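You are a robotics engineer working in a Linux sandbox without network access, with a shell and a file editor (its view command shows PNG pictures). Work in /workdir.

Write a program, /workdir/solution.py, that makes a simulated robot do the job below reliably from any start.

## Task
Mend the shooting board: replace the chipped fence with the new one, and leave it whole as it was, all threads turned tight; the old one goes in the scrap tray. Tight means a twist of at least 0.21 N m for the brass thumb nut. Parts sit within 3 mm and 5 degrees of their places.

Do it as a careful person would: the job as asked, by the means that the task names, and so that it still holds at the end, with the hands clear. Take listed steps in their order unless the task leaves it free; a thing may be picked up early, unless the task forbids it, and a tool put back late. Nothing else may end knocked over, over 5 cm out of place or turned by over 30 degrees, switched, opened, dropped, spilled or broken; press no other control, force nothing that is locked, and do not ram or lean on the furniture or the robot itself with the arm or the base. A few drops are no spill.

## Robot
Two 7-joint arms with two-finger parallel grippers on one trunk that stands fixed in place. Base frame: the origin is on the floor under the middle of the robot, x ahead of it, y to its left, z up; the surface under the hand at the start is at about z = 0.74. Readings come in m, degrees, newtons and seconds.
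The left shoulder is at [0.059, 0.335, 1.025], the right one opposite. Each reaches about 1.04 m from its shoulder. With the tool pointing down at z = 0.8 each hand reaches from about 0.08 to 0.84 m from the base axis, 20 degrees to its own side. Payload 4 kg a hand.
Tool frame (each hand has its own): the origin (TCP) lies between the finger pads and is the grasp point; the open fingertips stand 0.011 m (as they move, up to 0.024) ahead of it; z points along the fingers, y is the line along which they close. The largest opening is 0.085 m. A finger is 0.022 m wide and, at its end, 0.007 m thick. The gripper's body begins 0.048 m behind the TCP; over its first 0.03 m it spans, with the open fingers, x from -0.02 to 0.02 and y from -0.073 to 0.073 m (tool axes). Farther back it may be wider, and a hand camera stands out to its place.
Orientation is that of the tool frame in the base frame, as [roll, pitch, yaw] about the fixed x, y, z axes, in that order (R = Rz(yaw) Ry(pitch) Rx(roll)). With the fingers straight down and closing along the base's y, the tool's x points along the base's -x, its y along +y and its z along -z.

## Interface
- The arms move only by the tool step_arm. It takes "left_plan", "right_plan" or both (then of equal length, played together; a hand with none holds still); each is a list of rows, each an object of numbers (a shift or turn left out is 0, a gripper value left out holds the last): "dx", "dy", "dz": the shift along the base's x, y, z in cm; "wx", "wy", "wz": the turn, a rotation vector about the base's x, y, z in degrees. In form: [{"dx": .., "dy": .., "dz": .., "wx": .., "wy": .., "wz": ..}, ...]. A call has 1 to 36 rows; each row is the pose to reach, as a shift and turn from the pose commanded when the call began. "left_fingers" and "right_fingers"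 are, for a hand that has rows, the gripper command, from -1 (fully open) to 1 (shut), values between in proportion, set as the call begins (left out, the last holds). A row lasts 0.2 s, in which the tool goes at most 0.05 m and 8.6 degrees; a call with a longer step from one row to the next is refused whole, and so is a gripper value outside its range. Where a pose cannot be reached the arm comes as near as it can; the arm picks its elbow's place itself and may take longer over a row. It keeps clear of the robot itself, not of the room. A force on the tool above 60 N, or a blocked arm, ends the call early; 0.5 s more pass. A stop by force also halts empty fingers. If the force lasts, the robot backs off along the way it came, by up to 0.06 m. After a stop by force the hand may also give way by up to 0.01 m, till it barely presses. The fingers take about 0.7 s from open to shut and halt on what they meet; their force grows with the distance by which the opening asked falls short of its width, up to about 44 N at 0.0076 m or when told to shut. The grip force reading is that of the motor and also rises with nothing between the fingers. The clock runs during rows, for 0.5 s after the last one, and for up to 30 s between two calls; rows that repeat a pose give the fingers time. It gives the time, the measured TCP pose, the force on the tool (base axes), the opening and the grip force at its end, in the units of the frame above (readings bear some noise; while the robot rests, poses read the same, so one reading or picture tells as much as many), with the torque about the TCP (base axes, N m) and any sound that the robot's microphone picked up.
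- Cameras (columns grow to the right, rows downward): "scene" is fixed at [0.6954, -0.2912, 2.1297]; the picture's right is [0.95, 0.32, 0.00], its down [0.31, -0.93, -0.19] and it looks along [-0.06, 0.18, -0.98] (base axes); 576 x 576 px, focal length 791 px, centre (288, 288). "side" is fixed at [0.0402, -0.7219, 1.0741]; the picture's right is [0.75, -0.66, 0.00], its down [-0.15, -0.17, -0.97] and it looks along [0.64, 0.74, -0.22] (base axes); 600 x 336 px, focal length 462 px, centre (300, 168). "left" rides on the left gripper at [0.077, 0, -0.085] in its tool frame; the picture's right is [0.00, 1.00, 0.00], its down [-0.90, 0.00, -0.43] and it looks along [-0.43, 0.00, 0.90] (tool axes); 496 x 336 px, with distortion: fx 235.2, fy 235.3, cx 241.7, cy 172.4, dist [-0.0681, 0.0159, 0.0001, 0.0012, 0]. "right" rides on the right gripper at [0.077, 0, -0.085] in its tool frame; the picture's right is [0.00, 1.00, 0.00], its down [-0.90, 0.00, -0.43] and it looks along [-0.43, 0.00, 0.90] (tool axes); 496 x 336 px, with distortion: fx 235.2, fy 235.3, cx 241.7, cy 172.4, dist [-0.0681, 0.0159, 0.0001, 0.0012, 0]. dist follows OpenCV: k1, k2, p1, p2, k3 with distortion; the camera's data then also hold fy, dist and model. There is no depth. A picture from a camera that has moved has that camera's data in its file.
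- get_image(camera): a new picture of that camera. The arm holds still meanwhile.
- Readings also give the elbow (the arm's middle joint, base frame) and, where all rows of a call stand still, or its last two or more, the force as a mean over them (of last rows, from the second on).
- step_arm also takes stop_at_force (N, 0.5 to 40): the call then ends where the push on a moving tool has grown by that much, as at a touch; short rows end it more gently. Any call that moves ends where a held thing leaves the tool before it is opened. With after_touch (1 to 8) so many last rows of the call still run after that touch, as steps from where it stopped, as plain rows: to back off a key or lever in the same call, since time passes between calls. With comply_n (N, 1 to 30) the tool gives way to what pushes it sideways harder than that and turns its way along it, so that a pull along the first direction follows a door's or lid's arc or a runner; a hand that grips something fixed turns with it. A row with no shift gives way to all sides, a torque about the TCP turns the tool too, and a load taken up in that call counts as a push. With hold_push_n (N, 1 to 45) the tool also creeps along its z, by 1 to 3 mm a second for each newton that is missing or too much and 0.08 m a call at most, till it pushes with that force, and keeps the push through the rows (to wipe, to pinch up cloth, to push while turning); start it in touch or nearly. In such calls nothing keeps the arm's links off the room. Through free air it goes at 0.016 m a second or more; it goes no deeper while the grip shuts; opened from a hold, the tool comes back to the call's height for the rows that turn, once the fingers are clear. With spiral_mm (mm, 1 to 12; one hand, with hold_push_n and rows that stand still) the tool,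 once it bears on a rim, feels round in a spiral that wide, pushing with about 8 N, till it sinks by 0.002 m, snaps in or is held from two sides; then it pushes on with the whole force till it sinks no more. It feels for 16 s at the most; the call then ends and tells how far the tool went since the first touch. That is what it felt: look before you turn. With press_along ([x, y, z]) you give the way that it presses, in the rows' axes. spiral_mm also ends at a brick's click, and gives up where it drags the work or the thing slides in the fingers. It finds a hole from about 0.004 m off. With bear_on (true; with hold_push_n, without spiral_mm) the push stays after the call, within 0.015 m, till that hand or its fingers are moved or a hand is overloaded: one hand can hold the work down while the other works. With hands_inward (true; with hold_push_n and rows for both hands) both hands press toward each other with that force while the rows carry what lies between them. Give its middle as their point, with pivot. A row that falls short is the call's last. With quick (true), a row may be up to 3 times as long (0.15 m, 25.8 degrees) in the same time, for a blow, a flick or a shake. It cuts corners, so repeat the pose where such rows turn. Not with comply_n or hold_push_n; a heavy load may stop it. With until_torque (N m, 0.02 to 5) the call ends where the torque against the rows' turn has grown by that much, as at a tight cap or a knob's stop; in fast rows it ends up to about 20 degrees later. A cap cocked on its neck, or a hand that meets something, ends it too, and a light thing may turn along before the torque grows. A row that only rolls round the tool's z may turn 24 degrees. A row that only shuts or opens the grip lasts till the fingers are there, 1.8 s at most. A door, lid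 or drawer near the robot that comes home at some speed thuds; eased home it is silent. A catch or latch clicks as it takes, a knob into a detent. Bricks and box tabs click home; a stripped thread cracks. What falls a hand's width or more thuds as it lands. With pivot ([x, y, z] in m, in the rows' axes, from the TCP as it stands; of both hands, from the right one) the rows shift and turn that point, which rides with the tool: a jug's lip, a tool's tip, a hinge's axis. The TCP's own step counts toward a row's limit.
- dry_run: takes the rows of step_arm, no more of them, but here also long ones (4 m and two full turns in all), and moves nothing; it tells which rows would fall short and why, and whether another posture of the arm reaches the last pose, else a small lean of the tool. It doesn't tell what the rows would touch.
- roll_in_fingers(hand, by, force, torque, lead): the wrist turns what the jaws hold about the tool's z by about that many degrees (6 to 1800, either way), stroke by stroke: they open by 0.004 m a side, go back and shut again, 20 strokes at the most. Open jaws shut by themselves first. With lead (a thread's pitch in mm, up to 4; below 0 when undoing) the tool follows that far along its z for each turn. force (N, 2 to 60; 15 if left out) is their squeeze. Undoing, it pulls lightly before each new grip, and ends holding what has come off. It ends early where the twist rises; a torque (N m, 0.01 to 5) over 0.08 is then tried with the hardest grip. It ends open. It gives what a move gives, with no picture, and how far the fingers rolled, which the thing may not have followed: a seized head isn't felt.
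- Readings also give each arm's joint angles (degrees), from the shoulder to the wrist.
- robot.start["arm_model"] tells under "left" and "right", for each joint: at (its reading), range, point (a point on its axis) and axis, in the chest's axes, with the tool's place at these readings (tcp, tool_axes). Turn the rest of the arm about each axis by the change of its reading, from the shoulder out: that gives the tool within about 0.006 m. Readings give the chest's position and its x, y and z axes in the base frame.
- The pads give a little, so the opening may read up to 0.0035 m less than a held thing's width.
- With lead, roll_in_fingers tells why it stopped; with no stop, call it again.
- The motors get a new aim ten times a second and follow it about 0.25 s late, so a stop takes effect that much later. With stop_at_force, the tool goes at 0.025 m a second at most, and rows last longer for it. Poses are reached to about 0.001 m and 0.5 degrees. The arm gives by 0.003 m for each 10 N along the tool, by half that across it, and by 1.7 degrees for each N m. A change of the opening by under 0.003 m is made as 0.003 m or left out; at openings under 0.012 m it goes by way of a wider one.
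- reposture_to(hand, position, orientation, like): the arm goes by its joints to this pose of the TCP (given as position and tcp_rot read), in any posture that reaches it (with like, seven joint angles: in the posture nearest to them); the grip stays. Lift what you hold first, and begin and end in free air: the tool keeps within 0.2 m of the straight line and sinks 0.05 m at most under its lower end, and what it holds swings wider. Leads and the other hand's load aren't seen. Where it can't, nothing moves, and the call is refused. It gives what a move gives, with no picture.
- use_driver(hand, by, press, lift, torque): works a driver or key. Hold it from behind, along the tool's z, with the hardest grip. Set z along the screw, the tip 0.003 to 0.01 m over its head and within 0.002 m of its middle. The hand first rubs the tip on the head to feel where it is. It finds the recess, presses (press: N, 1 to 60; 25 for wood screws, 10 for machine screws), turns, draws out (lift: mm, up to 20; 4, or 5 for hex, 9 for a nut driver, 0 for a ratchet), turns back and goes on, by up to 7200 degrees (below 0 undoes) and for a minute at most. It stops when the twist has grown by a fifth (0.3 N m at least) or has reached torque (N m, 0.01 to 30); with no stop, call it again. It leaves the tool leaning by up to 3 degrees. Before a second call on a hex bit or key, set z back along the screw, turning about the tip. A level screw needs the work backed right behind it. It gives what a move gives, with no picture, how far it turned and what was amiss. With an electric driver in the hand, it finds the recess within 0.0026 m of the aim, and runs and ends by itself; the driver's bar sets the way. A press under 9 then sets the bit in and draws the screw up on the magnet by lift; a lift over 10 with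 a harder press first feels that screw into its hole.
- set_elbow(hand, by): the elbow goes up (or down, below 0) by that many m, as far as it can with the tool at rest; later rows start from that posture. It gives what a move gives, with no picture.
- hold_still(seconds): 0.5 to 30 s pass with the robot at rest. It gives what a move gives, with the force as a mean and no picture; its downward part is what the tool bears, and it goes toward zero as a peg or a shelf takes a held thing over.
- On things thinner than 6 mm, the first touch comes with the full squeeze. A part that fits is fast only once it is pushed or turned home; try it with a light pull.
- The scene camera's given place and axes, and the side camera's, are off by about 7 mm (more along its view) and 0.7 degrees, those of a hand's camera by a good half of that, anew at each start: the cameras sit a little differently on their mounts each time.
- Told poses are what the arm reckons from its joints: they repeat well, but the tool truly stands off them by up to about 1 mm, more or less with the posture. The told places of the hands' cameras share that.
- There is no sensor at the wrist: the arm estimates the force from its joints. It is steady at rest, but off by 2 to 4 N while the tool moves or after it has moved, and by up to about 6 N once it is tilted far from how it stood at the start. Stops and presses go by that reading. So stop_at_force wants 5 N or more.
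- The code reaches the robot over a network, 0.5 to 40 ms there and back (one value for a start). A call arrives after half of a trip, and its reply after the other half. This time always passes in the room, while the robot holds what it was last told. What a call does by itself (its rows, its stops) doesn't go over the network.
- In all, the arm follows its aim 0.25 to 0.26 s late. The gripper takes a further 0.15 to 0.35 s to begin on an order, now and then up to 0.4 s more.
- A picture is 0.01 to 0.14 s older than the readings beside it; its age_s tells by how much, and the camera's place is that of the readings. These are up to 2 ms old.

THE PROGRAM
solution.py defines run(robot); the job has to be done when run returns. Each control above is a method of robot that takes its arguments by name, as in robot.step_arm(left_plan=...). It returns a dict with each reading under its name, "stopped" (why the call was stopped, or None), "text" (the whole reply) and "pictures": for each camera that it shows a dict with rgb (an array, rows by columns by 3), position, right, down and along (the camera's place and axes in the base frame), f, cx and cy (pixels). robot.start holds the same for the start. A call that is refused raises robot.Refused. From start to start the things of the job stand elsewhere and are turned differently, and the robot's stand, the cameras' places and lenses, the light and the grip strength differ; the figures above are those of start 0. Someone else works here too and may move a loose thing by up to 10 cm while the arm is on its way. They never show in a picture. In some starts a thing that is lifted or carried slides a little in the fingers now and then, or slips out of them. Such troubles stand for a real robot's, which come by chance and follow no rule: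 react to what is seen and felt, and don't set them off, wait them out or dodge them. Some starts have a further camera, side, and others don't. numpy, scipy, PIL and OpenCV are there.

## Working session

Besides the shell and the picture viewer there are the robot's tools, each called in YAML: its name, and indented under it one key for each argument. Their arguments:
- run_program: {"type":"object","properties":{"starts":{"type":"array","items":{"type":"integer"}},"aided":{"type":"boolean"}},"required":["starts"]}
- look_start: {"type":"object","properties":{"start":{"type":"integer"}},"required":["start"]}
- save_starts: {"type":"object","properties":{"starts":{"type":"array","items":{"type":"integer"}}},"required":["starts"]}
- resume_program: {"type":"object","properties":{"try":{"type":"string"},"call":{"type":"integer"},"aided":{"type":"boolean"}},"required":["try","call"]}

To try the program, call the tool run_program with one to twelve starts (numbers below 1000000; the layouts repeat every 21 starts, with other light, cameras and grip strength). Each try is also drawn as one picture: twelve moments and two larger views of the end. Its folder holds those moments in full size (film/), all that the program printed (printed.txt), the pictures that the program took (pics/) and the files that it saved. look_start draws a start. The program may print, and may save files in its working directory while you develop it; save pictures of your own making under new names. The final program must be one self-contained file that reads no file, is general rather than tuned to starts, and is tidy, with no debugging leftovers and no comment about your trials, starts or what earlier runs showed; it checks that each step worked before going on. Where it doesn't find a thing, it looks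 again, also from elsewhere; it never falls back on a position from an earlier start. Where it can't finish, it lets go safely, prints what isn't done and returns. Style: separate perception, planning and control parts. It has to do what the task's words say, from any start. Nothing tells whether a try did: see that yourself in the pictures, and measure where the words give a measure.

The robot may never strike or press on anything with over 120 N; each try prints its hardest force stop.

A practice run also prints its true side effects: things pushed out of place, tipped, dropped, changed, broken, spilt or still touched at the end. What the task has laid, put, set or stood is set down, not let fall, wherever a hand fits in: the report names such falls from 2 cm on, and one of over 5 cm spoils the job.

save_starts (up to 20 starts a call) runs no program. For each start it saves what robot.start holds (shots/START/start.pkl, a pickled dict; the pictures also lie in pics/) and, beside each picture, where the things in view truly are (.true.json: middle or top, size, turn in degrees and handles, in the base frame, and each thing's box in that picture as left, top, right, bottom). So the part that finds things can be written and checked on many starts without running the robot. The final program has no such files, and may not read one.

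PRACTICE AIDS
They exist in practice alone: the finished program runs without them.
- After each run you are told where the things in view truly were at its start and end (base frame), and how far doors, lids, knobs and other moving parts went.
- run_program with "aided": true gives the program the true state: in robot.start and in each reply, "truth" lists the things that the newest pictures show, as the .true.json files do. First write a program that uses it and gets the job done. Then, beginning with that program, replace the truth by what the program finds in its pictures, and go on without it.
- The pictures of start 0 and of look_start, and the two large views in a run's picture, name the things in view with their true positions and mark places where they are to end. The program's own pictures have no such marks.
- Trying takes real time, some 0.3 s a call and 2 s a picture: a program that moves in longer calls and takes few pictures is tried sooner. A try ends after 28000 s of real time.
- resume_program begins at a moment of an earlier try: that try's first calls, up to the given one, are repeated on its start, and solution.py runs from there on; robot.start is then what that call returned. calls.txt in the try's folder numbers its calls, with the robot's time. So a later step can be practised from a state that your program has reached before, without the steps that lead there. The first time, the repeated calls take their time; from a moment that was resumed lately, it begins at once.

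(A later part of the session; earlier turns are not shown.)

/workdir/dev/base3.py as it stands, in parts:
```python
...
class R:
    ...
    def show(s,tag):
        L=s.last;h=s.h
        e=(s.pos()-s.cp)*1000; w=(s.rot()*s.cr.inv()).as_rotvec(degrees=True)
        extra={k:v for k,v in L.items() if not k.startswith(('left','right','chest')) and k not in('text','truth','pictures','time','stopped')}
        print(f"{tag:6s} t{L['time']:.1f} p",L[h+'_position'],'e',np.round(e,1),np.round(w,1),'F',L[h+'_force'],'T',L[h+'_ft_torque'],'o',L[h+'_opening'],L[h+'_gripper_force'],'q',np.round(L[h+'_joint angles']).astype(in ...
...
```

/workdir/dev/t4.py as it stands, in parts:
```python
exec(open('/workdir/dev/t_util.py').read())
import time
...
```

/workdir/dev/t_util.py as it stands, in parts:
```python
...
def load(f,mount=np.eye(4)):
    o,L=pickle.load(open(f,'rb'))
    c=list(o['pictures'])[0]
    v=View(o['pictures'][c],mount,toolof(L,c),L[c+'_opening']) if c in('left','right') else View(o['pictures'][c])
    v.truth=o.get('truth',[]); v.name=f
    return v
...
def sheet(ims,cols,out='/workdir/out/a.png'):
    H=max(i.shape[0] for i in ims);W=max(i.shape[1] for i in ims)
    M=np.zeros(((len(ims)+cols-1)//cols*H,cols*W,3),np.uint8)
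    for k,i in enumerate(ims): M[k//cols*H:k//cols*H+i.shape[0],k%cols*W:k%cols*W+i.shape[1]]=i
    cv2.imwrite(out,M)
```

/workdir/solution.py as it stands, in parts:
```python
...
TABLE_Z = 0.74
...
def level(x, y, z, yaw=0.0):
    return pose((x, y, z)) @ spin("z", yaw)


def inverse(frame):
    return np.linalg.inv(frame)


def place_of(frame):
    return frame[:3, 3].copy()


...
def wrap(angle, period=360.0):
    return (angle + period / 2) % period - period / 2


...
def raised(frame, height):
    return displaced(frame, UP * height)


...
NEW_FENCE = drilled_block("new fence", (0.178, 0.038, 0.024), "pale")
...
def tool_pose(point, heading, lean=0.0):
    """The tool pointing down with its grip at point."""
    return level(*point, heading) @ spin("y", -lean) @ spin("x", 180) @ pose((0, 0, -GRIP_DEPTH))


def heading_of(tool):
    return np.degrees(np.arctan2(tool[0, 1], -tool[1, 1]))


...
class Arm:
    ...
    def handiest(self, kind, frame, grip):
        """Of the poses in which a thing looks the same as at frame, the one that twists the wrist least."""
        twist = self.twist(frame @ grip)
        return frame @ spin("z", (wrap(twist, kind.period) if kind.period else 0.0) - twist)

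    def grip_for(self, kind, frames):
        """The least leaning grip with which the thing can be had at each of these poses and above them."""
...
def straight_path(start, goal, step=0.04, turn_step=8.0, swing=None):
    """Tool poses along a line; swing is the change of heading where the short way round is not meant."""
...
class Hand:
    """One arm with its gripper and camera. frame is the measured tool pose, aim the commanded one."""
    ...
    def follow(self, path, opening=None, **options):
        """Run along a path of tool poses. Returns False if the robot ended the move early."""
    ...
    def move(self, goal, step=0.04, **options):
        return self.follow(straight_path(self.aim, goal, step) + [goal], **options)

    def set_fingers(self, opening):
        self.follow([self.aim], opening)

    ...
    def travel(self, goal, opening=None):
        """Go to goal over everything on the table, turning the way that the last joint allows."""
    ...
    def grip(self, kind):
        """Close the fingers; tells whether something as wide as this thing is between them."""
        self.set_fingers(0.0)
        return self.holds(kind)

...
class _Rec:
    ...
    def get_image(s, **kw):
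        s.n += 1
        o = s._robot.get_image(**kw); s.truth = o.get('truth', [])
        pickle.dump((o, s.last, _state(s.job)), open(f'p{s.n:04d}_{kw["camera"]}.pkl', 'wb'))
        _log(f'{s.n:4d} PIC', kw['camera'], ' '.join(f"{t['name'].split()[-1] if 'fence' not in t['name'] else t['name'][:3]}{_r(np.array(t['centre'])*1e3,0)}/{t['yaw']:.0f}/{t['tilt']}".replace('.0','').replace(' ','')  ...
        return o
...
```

```bash
cd /workdir && sed -i 's/    o,L=pickle.load(open(f,.rb.))/    o,L=pickle.load(open(f,"rb"))[:2]/' dev/t_util.py && cat > dev/show.py <<'EOF'
# show.py run cols scale [crop x0,y0,x1,y1] calls...
import sys
exec(open('/workdir/dev/t_util.py').read())
run,cols,sc=sys.argv[1],int(sys.argv[2]),float(sys.argv[3])
args=sys.argv[4:]; crop=None
if ',' in args[0]: crop=list(map(int,args[0].split(','))); args=args[1:]
ims=[]
for a in args:
    f=glob.glob(f'/workdir/runs/{run}*/p{int(a):04d}_*.pkl')[0]
    v=load(f); im=v.rgb[...,::-1].astype(np.uint8)
    if crop: im=im[crop[1]:crop[3],crop[0]:crop[2]]
    im=cv2.resize(im,None,fx=sc,fy=sc,interpolation=cv2.INTER_CUBIC)
    cv2.putText(im,a,(5,16),0,0.5,(0,255,255),1); ims.append(im)
sheet(ims,cols)
EOF
python3 dev/show.py 011_start1/ 2 1.5 64 69 76 89 2>&1 || true; ls runs/011_start1/p0064*; python3 - <<'EOF'
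import pickle
o,L,st=pickle.load(open('/workdir/runs/011_start1/p0089_right.pkl','rb'))
for t in o['truth']: print(t)
EOF
```

```text
Traceback (most recent call last):
  File "/workdir/dev/show.py", line 9, in <module>
    f=glob.glob(f'/workdir/runs/{run}*/p{int(a):04d}_*.pkl')[0]
      ~~~~~~~~~~~~~~~~~~~~~~~~~~~~~~~~~~~~~~~~~~~~~~~~~~~~~~^^^
IndexError: list index out of range
runs/011_start1/p0064_right.pkl
{'name': 'new fence', 'centre': [0.751, -0.366, 0.752], 'size': [0.038, 0.178, 0.024], 'yaw': -26.0, 'tilt': 0, 'foot_top_z': [0.74, 0.764]}
{'name': 'clamping bar', 'centre': [0.67, -0.135, 0.803], 'size': [0.026, 0.144, 0.014], 'yaw': -90.0, 'tilt': 0, 'foot_top_z': [0.796, 0.81]}
{'name': 'brass thumb nut', 'centre': [0.494, -0.105, 0.748], 'size': [0.03, 0.03, 0.017], 'yaw': -141.0, 'tilt': 180, 'foot_top_z': [0.74, 0.757]}
{'name': 'brass thumb nut', 'centre': [0.72, -0.135, 0.818], 'size': [0.03, 0.03, 0.017], 'yaw': -90.0, 'tilt': 0, 'foot_top_z': [0.81, 0.827]}
{'name': 'chipped fence', 'centre': [0.67, -0.135, 0.784], 'size': [0.038, 0.178, 0.024], 'yaw': -90.0, 'tilt': 0, 'foot_top_z': [0.772, 0.796]}
{'name': 'scrap tray', 'top': [0.645, 0.197, 0.746], 'size': [0.106, 0.216], 'yaw': -90.0}
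{'name': 'shooting board', 'centre': [0.64, -0.065, 0.781], 'size': [0.33, 0.24, 0.082], 'yaw': -90.0, 'tilt': 0, 'foot_top_z': [0.74, 0.822]}
{'name': 'scrap tray', 'centre': [0.645, 0.197, 0.756], 'size': [0.12, 0.23, 0.032], 'yaw': -90.0, 'tilt': 0, 'foot_top_z': [0.74, 0.772]}
{'name': 'shooting board leaflet', 'centre': [0.901, -0.038, 0.873], 'size': [0.42, 0.193, 0.265], 'yaw': -86.0, 'tilt': 0, 'foot_top_z': [0.74, 1.005]}
```

```bash
cd /workdir && python3 dev/show.py 011_start1 2 1.5 64 69 76 89 2>&1; sed -i "s#runs/{run}\*/#runs/{run}/#" dev/show.py; python3 dev/show.py 011_start1 2 1.5 64 69 76 89
```

```text
(no output)
```

View /workdir/out/a.png

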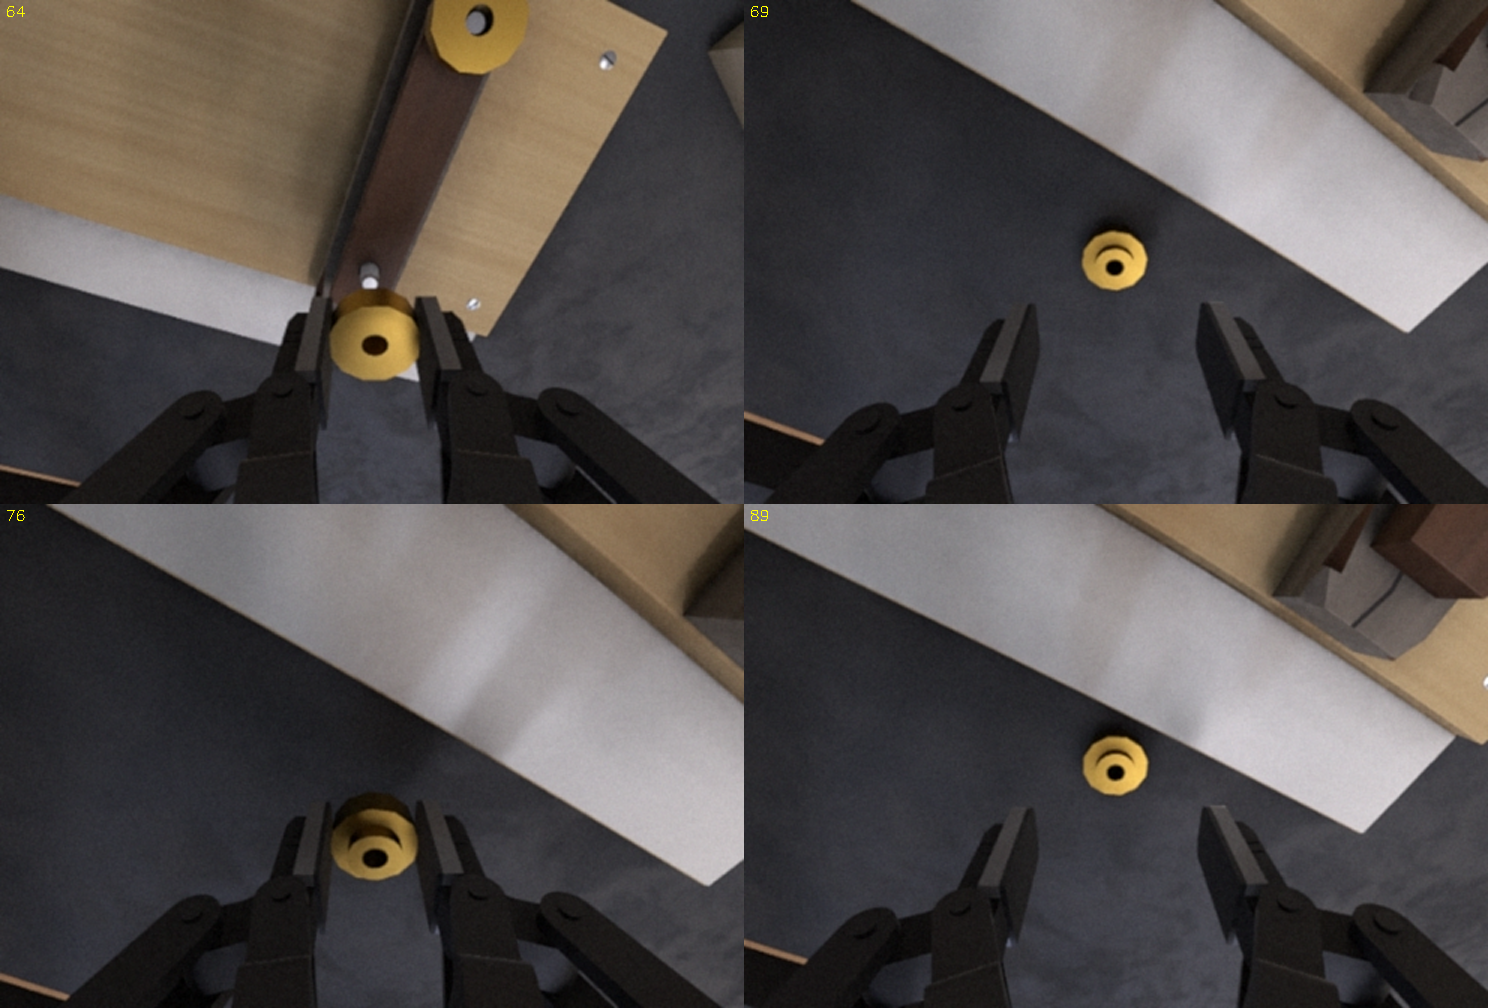

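```bash
cd /workdir && cat src/p[1-4]*.py > solution.py && cat >> solution.py <<'EOF'

def run(robot):
    class T:
        kind = NEW_FENCE
        def lose(s): pass
    h = Hand(robot, "right")
    def truth():
        o = robot.get_image(camera="right")
        return next((t for t in o["truth"] if t["name"] == "new fence"), None)
    t = next((t for t in robot.start["truth"] if t["name"] == "new fence"), None)
    if t is None:
        h.travel(tool_pose((0.5, -0.33, 1.07), 0, 25)); t = truth()
    for cycle in range(5):
        if t is None or t["tilt"] % 180 > 10 : print("odd", t); break
        f = level(*t["centre"][:2], TABLE_Z, t["yaw"] + 90)
        g = h.arm.grip_for(NEW_FENCE, [f]); f = h.arm.handiest(NEW_FENCE, f, g)
        h.travel(raised(f @ g, 0.05), 0.065)
        t2 = truth()
        if np.linalg.norm(np.array(t2["centre"]) - t["centre"]) > 0.004:
            print("moved", t, t2); t = t2; continue
        h.move(f @ g, step=0.015)
        h.grip(NEW_FENCE)
        goal = level(0.40 + 0.0 * cycle, -0.45 + 0.13 * (cycle % 2), TABLE_Z, 0) @ g
        path = straight_path(h.aim, raised(h.aim, 0.1), 0.02) + straight_path(raised(h.aim, 0.1), raised(goal, 0.1), 0.03) + straight_path(raised(goal, 0.1), raised(goal, 0.003), 0.02)
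        ok = h.follow(path)
        t = truth()
        loc = inverse(h.frame @ inverse(g)) @ np.append(t["centre"], 1)
        print(cycle, "ok" if ok else "STOP", "rows", len(path), np.round(place_of(h.frame), 3), "open", h.opening, "local", np.round(loc[:3] * 1e3 - (0, 0, 12)), "yaw", round(wrap(t["yaw"] + 90 - heading_of(h.frame), 180)), "tilt", t["tilt"], t["foot_top_z"], flush=True)
        h.set_fingers(0.06)
        h.move(raised(h.aim, 0.05))
        t = truth()
EOF
```

```text
(no output)
```

run_program:
  starts: [1,2,4,5,6,7,8,9,11,13]
  aided: true

```text
start 1: the program ran to its end; ended at 59 s after 45 calls; force stops 0; side effects: none; picture: runs/012_start1/film.png
truly, at the start (base frame, m): new fence middle [0.751, -0.366, 0.752], turned -26.0 degrees; clamping bar middle [0.67, -0.135, 0.803], turned -90.0 degrees; brass thumb nut middle [0.62, -0.135, 0.818], turned -90.0 degrees; brass thumb nut middle [0.72, -0.135, 0.818], turned -90.0 degrees; chipped fence middle [0.67, -0.135, 0.784], turned -90.0 degrees; scrap tray top [0.645, 0.197, 0.746], turned -90.0 degrees; scrap tray middle [0.645, 0.197, 0.756], turned -90.0 degrees; shooting board middle [0.64, -0.065, 0.781], turned -90.0 degrees; shooting board leaflet middle [0.901, -0.038, 0.873], turned -86.0 degrees
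truly, at the end (base frame, m): new fence middle [0.399, -0.45, 0.752], turned -90.0 degrees; clamping bar middle [0.67, -0.135, 0.803], turned -90.0 degrees; brass thumb nut middle [0.62, -0.135, 0.818], turned -90.0 degrees; brass thumb nut middle [0.72, -0.135, 0.818], turned -90.0 degrees; chipped fence middle [0.67, -0.135, 0.784], turned -90.0 degrees; scrap tray top [0.645, 0.197, 0.746], turned -90.0 degrees; scrap tray middle [0.645, 0.197, 0.756], turned -90.0 degrees; shooting board middle [0.64, -0.065, 0.781], turned -90.0 degrees; shooting board leaflet middle [0.901, -0.038, 0.873], turned -86.0 degrees
0 ok rows 23 [ 0.4   -0.45   0.771] open 0.038 local [ 0. -0.  1.] yaw 0 tilt 0 [0.743, 0.767]
1 ok rows 15 [ 0.4   -0.32   0.771] open 0.038 local [ 0. -0.  1.] yaw 0 tilt 0 [0.743, 0.767]
2 ok rows 15 [ 0.4   -0.45   0.772] open 0.038 local [0. 0. 0.] yaw 0 tilt 0 [0.743, 0.767]
3 ok rows 15 [ 0.4   -0.32   0.772] open 0.038 local [ 0. -0.  0.] yaw 0 tilt 0 [0.743, 0.767]
4 ok rows 15 [ 0.4   -0.45   0.772] open 0.038 local [-1. -0. -0.] yaw 0 tilt 0 [0.743, 0.767]

start 2: the program ran to its end; ended at 44 s after 38 calls; force stops 0; side effects: none; picture: runs/012_start2/film.png
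truly, at the start (base frame, m): new fence middle [0.532, -0.393, 0.752], turned -137.0 degrees; clamping bar middle [0.62, -0.135, 0.803], turned -90.0 degrees; brass thumb nut middle [0.57, -0.135, 0.818], turned -90.0 degrees; brass thumb nut middle [0.67, -0.135, 0.818], turned -90.0 degrees; chipped fence middle [0.62, -0.135, 0.784], turned -90.0 degrees; scrap tray top [0.595, 0.197, 0.746], turned -90.0 degrees; scrap tray middle [0.595, 0.197, 0.756], turned -90.0 degrees; shooting board middle [0.59, -0.065, 0.781], turned -90.0 degrees; shooting board leaflet middle [0.825, -0.089, 0.873], turned -90.0 degrees
truly, at the end (base frame, m): new fence middle [0.435, -0.292, 0.752], turned -87.0 degrees; clamping bar middle [0.62, -0.135, 0.803], turned -90.0 degrees; brass thumb nut middle [0.57, -0.135, 0.818], turned -90.0 degrees; brass thumb nut middle [0.67, -0.135, 0.818], turned -90.0 degrees; chipped fence middle [0.62, -0.135, 0.784], turned -90.0 degrees; scrap tray top [0.595, 0.197, 0.746], turned -90.0 degrees; shooting board middle [0.59, -0.065, 0.781], turned -90.0 degrees; scrap tray middle [0.595, 0.197, 0.756], turned -90.0 degrees
0 ok rows 16 [ 0.4   -0.45   0.773] open 0.0381 local [-1. -1. -4.] yaw 0 tilt 0 [0.74, 0.764]
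1 ok rows 15 [ 0.4   -0.32   0.772] open 0.0381 local [-0.  0. -0.] yaw 0 tilt 0 [0.743, 0.767]
2 STOP rows 15 [ 0.4   -0.321  0.851] open 0.0 local [  0.  -8. -82.] yaw 3 tilt 0 [0.74, 0.764]
3 STOP rows 11 [ 0.4   -0.326  0.869] open 0.0 local [   0.   -4. -101.] yaw 1 tilt 0 [0.74, 0.764]
moved {'name': 'new fence', 'centre': [0.402, -0.33, 0.752], 'size': [0.038, 0.178, 0.024], 'yaw': -87.0, 'tilt': 0, 'foot_top_z': [0.74, 0.764]} {'name': 'new fence', 'centre': [0.435, -0.292, 0.752], 'size': [0.038, 0.178, 0.024], 'yaw': -87.0, 'tilt': 0, 'foot_top_z': [0.74, 0.764]}

start 4: the program ran to its end; ended at 52 s after 45 calls; force stops 0; side effects: none; picture: runs/012_start4/film.png
truly, at the start (base frame, m): new fence middle [0.457, -0.234, 0.752], turned -60.0 degrees; clamping bar middle [0.62, -0.035, 0.803], turned -90.0 degrees; brass thumb nut middle [0.57, -0.035, 0.818], turned -90.0 degrees; brass thumb nut middle [0.67, -0.035, 0.818], turned -90.0 degrees; chipped fence middle [0.62, -0.035, 0.784], turned -90.0 degrees; scrap tray top [0.595, 0.297, 0.746], turned -90.0 degrees; shooting board middle [0.59, 0.035, 0.781], turned -90.0 degrees; scrap tray middle [0.595, 0.297, 0.756], turned -90.0 degrees
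truly, at the end (base frame, m): new fence middle [0.401, -0.46, 0.752], turned -91.0 degrees; clamping bar middle [0.62, -0.035, 0.803], turned -90.0 degrees; brass thumb nut middle [0.57, -0.035, 0.818], turned -90.0 degrees; brass thumb nut middle [0.67, -0.035, 0.818], turned -90.0 degrees; chipped fence middle [0.62, -0.035, 0.784], turned -90.0 degrees; scrap tray top [0.595, 0.297, 0.746], turned -90.0 degrees; shooting board middle [0.59, 0.035, 0.781], turned -90.0 degrees; scrap tray middle [0.595, 0.297, 0.756], turned -90.0 degrees
0 ok rows 18 [ 0.4   -0.45   0.772] open 0.0379 local [ 0. -0. -0.] yaw 0 tilt 0 [0.743, 0.767]
1 ok rows 15 [ 0.4   -0.32   0.772] open 0.0379 local [ 0. -0.  0.] yaw 0 tilt 0 [0.743, 0.767]
2 ok rows 15 [ 0.399 -0.45   0.771] open 0.0379 local [-0.  0. -0.] yaw 0 tilt 0 [0.742, 0.767]
3 STOP rows 15 [ 0.4   -0.45   0.844] open 0.0076 local [  1.  -5. -75.] yaw 1 tilt 0 [0.74, 0.764]
4 STOP rows 11 [ 0.401 -0.453  0.851] open 0.0 local [ -0.  -7. -82.] yaw -2 tilt 0 [0.74, 0.764]

start 5: the program ran to its end; ended at 57 s after 45 calls; force stops 0; side effects: none; picture: runs/012_start5/film.png
truly, at the start (base frame, m): new fence middle [0.557, -0.276, 0.752], turned 65.0 degrees; clamping bar middle [0.62, -0.035, 0.803], turned -90.0 degrees; brass thumb nut middle [0.57, -0.035, 0.818], turned -90.0 degrees; brass thumb nut middle [0.67, -0.035, 0.818], turned -90.0 degrees; chipped fence middle [0.62, -0.035, 0.784], turned -90.0 degrees; scrap tray top [0.595, 0.297, 0.746], turned -90.0 degrees; scrap tray middle [0.595, 0.297, 0.756], turned -90.0 degrees; shooting board middle [0.59, 0.035, 0.781], turned -90.0 degrees
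truly, at the end (base frame, m): new fence middle [0.399, -0.451, 0.752], turned 90.0 degrees; clamping bar middle [0.62, -0.035, 0.803], turned -90.0 degrees; brass thumb nut middle [0.57, -0.035, 0.818], turned -90.0 degrees; brass thumb nut middle [0.67, -0.035, 0.818], turned -90.0 degrees; chipped fence middle [0.62, -0.035, 0.784], turned -90.0 degrees; scrap tray top [0.595, 0.297, 0.746], turned -90.0 degrees; scrap tray middle [0.595, 0.297, 0.756], turned -90.0 degrees; shooting board middle [0.59, 0.035, 0.781], turned -90.0 degrees
0 ok rows 18 [ 0.4   -0.45   0.771] open 0.038 local [-0. -1.  0.] yaw 0 tilt 0 [0.742, 0.767]
1 ok rows 15 [ 0.4   -0.32   0.772] open 0.038 local [ 1. -1.  0.] yaw 0 tilt 0 [0.743, 0.767]
2 ok rows 15 [ 0.4   -0.45   0.771] open 0.038 local [-1. -1.  1.] yaw 0 tilt 0 [0.743, 0.767]
3 ok rows 15 [ 0.4   -0.32   0.771] open 0.038 local [ 0. -1.  0.] yaw 0 tilt 0 [0.743, 0.767]
4 ok rows 15 [ 0.4   -0.45   0.772] open 0.038 local [-1. -1.  0.] yaw 0 tilt 0 [0.743, 0.767]

start 6: the program ran to its end; ended at 58 s after 45 calls; force stops 0; side effects: none; picture: runs/012_start6/film.png
truly, at the start (base frame, m): new fence middle [0.617, -0.373, 0.752], turned 32.0 degrees; clamping bar middle [0.72, -0.135, 0.803], turned -90.0 degrees; brass thumb nut middle [0.67, -0.135, 0.818], turned -90.0 degrees; brass thumb nut middle [0.77, -0.135, 0.818], turned -90.0 degrees; chipped fence middle [0.72, -0.135, 0.784], turned -90.0 degrees; scrap tray top [0.695, 0.197, 0.746], turned -90.0 degrees; shooting board middle [0.69, -0.065, 0.781], turned -90.0 degrees; scrap tray middle [0.695, 0.197, 0.756], turned -90.0 degrees
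truly, at the end (base frame, m): new fence middle [0.399, -0.45, 0.752], turned 90.0 degrees; clamping bar middle [0.72, -0.135, 0.803], turned -90.0 degrees; brass thumb nut middle [0.67, -0.135, 0.818], turned -90.0 degrees; brass thumb nut middle [0.77, -0.135, 0.818], turned -90.0 degrees; chipped fence middle [0.72, -0.135, 0.784], turned -90.0 degrees; scrap tray top [0.695, 0.197, 0.746], turned -90.0 degrees; scrap tray middle [0.695, 0.197, 0.756], turned -90.0 degrees
0 STOP rows 18 [ 0.617 -0.373  0.84 ] open 0.0 local [ -1.   1. -71.] yaw 0 tilt 0 [0.74, 0.764]
1 ok rows 18 [ 0.4   -0.32   0.773] open 0.0378 local [ 0.  0. -4.] yaw 0 tilt 0 [0.74, 0.764]
2 ok rows 15 [ 0.399 -0.45   0.772] open 0.0378 local [ 1. -0. -0.] yaw 0 tilt 0 [0.743, 0.767]
3 ok rows 15 [ 0.399 -0.319  0.772] open 0.0378 local [ 1. -1.  0.] yaw 0 tilt 0 [0.743, 0.767]
4 ok rows 15 [ 0.399 -0.45   0.771] open 0.0378 local [-0. -0.  0.] yaw 0 tilt 0 [0.743, 0.767]

start 7: the program ran to its end; ended at 57 s after 45 calls; force stops 0; side effects: none; picture: runs/012_start7/film.png
truly, at the start (base frame, m): new fence middle [0.742, -0.245, 0.752], turned -82.0 degrees; clamping bar middle [0.62, -0.035, 0.803], turned -90.0 degrees; brass thumb nut middle [0.57, -0.035, 0.818], turned -90.0 degrees; brass thumb nut middle [0.67, -0.035, 0.818], turned -90.0 degrees; chipped fence middle [0.62, -0.035, 0.784], turned -90.0 degrees; scrap tray top [0.595, 0.297, 0.746], turned -90.0 degrees; shooting board middle [0.59, 0.035, 0.781], turned -90.0 degrees; scrap tray middle [0.595, 0.297, 0.756], turned -90.0 degrees; shooting board leaflet middle [0.827, 0.149, 0.873], turned -89.0 degrees
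truly, at the end (base frame, m): new fence middle [0.4, -0.451, 0.752], turned -90.0 degrees; clamping bar middle [0.62, -0.035, 0.803], turned -90.0 degrees; brass thumb nut middle [0.57, -0.035, 0.818], turned -90.0 degrees; brass thumb nut middle [0.67, -0.035, 0.818], turned -90.0 degrees; chipped fence middle [0.62, -0.035, 0.784], turned -90.0 degrees; scrap tray top [0.595, 0.297, 0.746], turned -90.0 degrees; shooting board middle [0.59, 0.035, 0.781], turned -90.0 degrees; scrap tray middle [0.595, 0.297, 0.756], turned -90.0 degrees; shooting board leaflet middle [0.827, 0.149, 0.873], turned -89.0 degrees
0 STOP rows 24 [ 0.4   -0.451  0.839] open 0.0 local [  9.  10. -70.] yaw 1 tilt 0 [0.74, 0.764]
1 STOP rows 15 [ 0.401 -0.332  0.869] open 0.006 local [   3.  -45. -100.] yaw 1 tilt 0 [0.74, 0.764]
2 ok rows 13 [ 0.401 -0.45   0.772] open 0.038 local [-1.  0. -0.] yaw 0 tilt 0 [0.743, 0.767]
3 ok rows 15 [ 0.4   -0.32   0.771] open 0.038 local [ 0.  0. -0.] yaw 0 tilt 0 [0.742, 0.766]
4 ok rows 15 [ 0.4   -0.45   0.771] open 0.038 local [ 0.  0. -1.] yaw 0 tilt 0 [0.742, 0.766]

start 8: the program ran to its end; ended at 57 s after 45 calls; force stops 0; side effects: none; picture: runs/012_start8/film.png
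truly, at the start (base frame, m): new fence middle [0.578, -0.348, 0.752], turned 25.0 degrees; clamping bar middle [0.67, -0.135, 0.803], turned -90.0 degrees; brass thumb nut middle [0.62, -0.135, 0.818], turned -90.0 degrees; brass thumb nut middle [0.72, -0.135, 0.818], turned -90.0 degrees; chipped fence middle [0.67, -0.135, 0.784], turned -90.0 degrees; scrap tray top [0.645, 0.197, 0.746], turned -90.0 degrees; shooting board middle [0.64, -0.065, 0.781], turned -90.0 degrees; scrap tray middle [0.645, 0.197, 0.756], turned -90.0 degrees; shooting board leaflet middle [0.907, -0.151, 0.873], turned -91.0 degrees
truly, at the end (base frame, m): new fence middle [0.4, -0.451, 0.752], turned 90.0 degrees; clamping bar middle [0.67, -0.135, 0.803], turned -90.0 degrees; brass thumb nut middle [0.62, -0.135, 0.818], turned -90.0 degrees; brass thumb nut middle [0.72, -0.135, 0.818], turned -90.0 degrees; chipped fence middle [0.67, -0.135, 0.784], turned -90.0 degrees; scrap tray top [0.645, 0.197, 0.746], turned -90.0 degrees; shooting board middle [0.64, -0.065, 0.781], turned -90.0 degrees; scrap tray middle [0.645, 0.197, 0.756], turned -90.0 degrees
0 STOP rows 19 [ 0.578 -0.348  0.845] open 0.0 local [  2.   9. -76.] yaw 1 tilt 0 [0.74, 0.764]
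1 STOP rows 18 [ 0.469 -0.329  0.869] open 0.0 local [  53.   15. -101.] yaw -19 tilt 0 [0.74, 0.764]
2 ok rows 16 [ 0.4   -0.45   0.772] open 0.0379 local [-1. -1. -3.] yaw 0 tilt 0 [0.74, 0.764]
3 ok rows 15 [ 0.4   -0.319  0.772] open 0.0379 local [ 1. -1. -1.] yaw 0 tilt 0 [0.743, 0.767]
4 ok rows 15 [ 0.4   -0.45   0.772] open 0.0379 local [ 0. -1. -1.] yaw 0 tilt 0 [0.743, 0.767]

start 9: the program ran to its end; ended at 58 s after 45 calls; force stops 0; side effects: none; picture: runs/012_start9/film.png
truly, at the start (base frame, m): new fence middle [0.553, -0.356, 0.752], turned 20.0 degrees; clamping bar middle [0.72, -0.135, 0.803], turned -90.0 degrees; brass thumb nut middle [0.67, -0.135, 0.818], turned -90.0 degrees; brass thumb nut middle [0.77, -0.135, 0.818], turned -90.0 degrees; chipped fence middle [0.72, -0.135, 0.784], turned -90.0 degrees; scrap tray top [0.695, 0.197, 0.746], turned -90.0 degrees; scrap tray middle [0.695, 0.197, 0.756], turned -90.0 degrees; shooting board middle [0.69, -0.065, 0.781], turned -90.0 degrees
truly, at the end (base frame, m): new fence middle [0.399, -0.45, 0.752], turned 90.0 degrees; clamping bar middle [0.72, -0.135, 0.803], turned -90.0 degrees; brass thumb nut middle [0.67, -0.135, 0.818], turned -90.0 degrees; brass thumb nut middle [0.77, -0.135, 0.818], turned -90.0 degrees; chipped fence middle [0.72, -0.135, 0.784], turned -90.0 degrees; scrap tray top [0.695, 0.197, 0.746], turned -90.0 degrees; scrap tray middle [0.695, 0.197, 0.756], turned -90.0 degrees; shooting board middle [0.69, -0.065, 0.781], turned -90.0 degrees
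0 ok rows 19 [ 0.4   -0.45   0.771] open 0.0379 local [-1. -0. -0.] yaw 0 tilt 0 [0.742, 0.767]
1 ok rows 15 [ 0.4   -0.32   0.772] open 0.0379 local [ 0. -0.  0.] yaw 0 tilt 0 [0.743, 0.767]
2 ok rows 15 [ 0.4   -0.45   0.772] open 0.0379 local [-0. -0. -0.] yaw 0 tilt 0 [0.743, 0.767]
3 ok rows 15 [ 0.4   -0.32   0.772] open 0.0379 local [1. 0. 0.] yaw 0 tilt 0 [0.743, 0.767]
4 ok rows 15 [ 0.4   -0.45   0.772] open 0.0379 local [-1. -0. -0.] yaw 0 tilt 0 [0.743, 0.767]

start 11: the program ran to its end; ended at 56 s after 45 calls; force stops 0; side effects: none; picture: runs/012_start11/film.png
truly, at the start (base frame, m): new fence middle [0.727, -0.436, 0.752], turned -170.0 degrees; clamping bar middle [0.67, -0.185, 0.803], turned -90.0 degrees; brass thumb nut middle [0.62, -0.185, 0.818], turned -90.0 degrees; brass thumb nut middle [0.72, -0.185, 0.818], turned -90.0 degrees; chipped fence middle [0.67, -0.185, 0.784], turned -90.0 degrees; scrap tray top [0.645, 0.147, 0.746], turned -90.0 degrees; scrap tray middle [0.645, 0.147, 0.756], turned -90.0 degrees; shooting board middle [0.64, -0.115, 0.781], turned -90.0 degrees
truly, at the end (base frame, m): new fence middle [0.4, -0.45, 0.752], turned -90.0 degrees; clamping bar middle [0.67, -0.185, 0.803], turned -90.0 degrees; brass thumb nut middle [0.62, -0.185, 0.818], turned -90.0 degrees; brass thumb nut middle [0.72, -0.185, 0.818], turned -90.0 degrees; chipped fence middle [0.67, -0.185, 0.784], turned -90.0 degrees; scrap tray top [0.645, 0.147, 0.746], turned -90.0 degrees; scrap tray middle [0.645, 0.147, 0.756], turned -90.0 degrees; shooting board middle [0.64, -0.115, 0.781], turned -90.0 degrees
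0 ok rows 21 [ 0.4   -0.45   0.772] open 0.038 local [ 1. -0. -0.] yaw 0 tilt 0 [0.743, 0.767]
1 ok rows 15 [ 0.4   -0.32   0.772] open 0.038 local [-0. -0.  0.] yaw 0 tilt 0 [0.743, 0.767]
2 ok rows 15 [ 0.4   -0.45   0.772] open 0.038 local [-1.  0. -0.] yaw 0 tilt 0 [0.743, 0.768]
3 ok rows 15 [ 0.4   -0.32   0.772] open 0.038 local [1. 0. 0.] yaw 0 tilt 0 [0.743, 0.767]
4 ok rows 15 [ 0.4   -0.451  0.772] open 0.038 local [1. 1. 0.] yaw 0 tilt 0 [0.743, 0.767]

start 13: the program ran to its end; ended at 55 s after 45 calls; force stops 0; side effects: none; picture: runs/012_start13/film.png
truly, at the start (base frame, m): new fence middle [0.597, -0.207, 0.752], turned 91.0 degrees; clamping bar middle [0.67, -0.035, 0.803], turned -90.0 degrees; brass thumb nut middle [0.62, -0.035, 0.818], turned -90.0 degrees; brass thumb nut middle [0.72, -0.035, 0.818], turned -90.0 degrees; chipped fence middle [0.67, -0.035, 0.784], turned -90.0 degrees; scrap tray top [0.645, 0.297, 0.746], turned -90.0 degrees; scrap tray middle [0.645, 0.297, 0.756], turned -90.0 degrees; shooting board middle [0.64, 0.035, 0.781], turned -90.0 degrees
truly, at the end (base frame, m): new fence middle [0.399, -0.448, 0.752], turned 90.0 degrees; clamping bar middle [0.67, -0.035, 0.803], turned -90.0 degrees; brass thumb nut middle [0.62, -0.035, 0.818], turned -90.0 degrees; brass thumb nut middle [0.72, -0.035, 0.818], turned -90.0 degrees; chipped fence middle [0.67, -0.035, 0.784], turned -90.0 degrees; scrap tray top [0.645, 0.297, 0.746], turned -90.0 degrees; scrap tray middle [0.645, 0.297, 0.756], turned -90.0 degrees; shooting board middle [0.64, 0.035, 0.781], turned -90.0 degrees
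0 STOP rows 21 [ 0.4   -0.45   0.829] open 0.0133 local [ -1.  -3. -60.] yaw -1 tilt 0 [0.74, 0.764]
1 STOP rows 15 [ 0.398 -0.449  0.869] open 0.0059 local [  -2.   -5. -100.] yaw -1 tilt 0 [0.74, 0.764]
2 ok rows 11 [ 0.399 -0.45   0.772] open 0.0381 local [-0. -0.  0.] yaw 0 tilt 0 [0.743, 0.768]
3 ok rows 15 [ 0.399 -0.32   0.772] open 0.0381 local [ 1. -0.  0.] yaw 0 tilt 0 [0.743, 0.767]
4 ok rows 15 [ 0.399 -0.45   0.772] open 0.0381 local [-0. -0.  1.] yaw 0 tilt 0 [0.743, 0.768]
```

```bash
cd /workdir && python3 dev/show.py 011_start1 3 5 200,140,300,260 69 89 76 74 64 94 && python3 - <<'EOF'
import pickle,numpy as np
s=pickle.load(open('/workdir/shots/1/start.pkl','rb'))
m=s['arm_model']['right']
for k,v in m.items(): print(k,v)
EOF
```

```text
at [-37.24, 34.54, -78.96, 85.73, 33.91, 87.22, 138.77]
range [[-175.0, 175.0], [-126.0, 126.0], [-175.0, 175.0], [2.0, 145.0], [-175.0, 175.0], [-117.0, 117.0], [-175.0, 175.0]]
point [[0.06, -0.33, -0.1284], [0.0567, -0.3343, 0.0], [0.1478, -0.4115, 0.1733], [0.2394, -0.4796, 0.3502], [0.3926, -0.3383, 0.3439], [0.4721, -0.2684, 0.339], [0.4723, -0.2682, 0.1715]]
axis [[0.0, 0.0, 1.0], [0.6051, 0.7961, 0.0], [-0.4514, 0.3431, -0.8238], [-0.5278, 0.6417, 0.5564], [-0.7511, -0.6585, 0.0469], [-0.6592, 0.7519, -0.001], [-0.0018, -0.0002, 1.0]]
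slides [False, False, False, False, False, False, False]
tcp [0.4725, -0.2682, 0.0295]
tool_axes [[-1.0, -0.0002, -0.0018], [-0.0002, 1.0, 0.0002], [0.0018, 0.0002, -1.0]]
```

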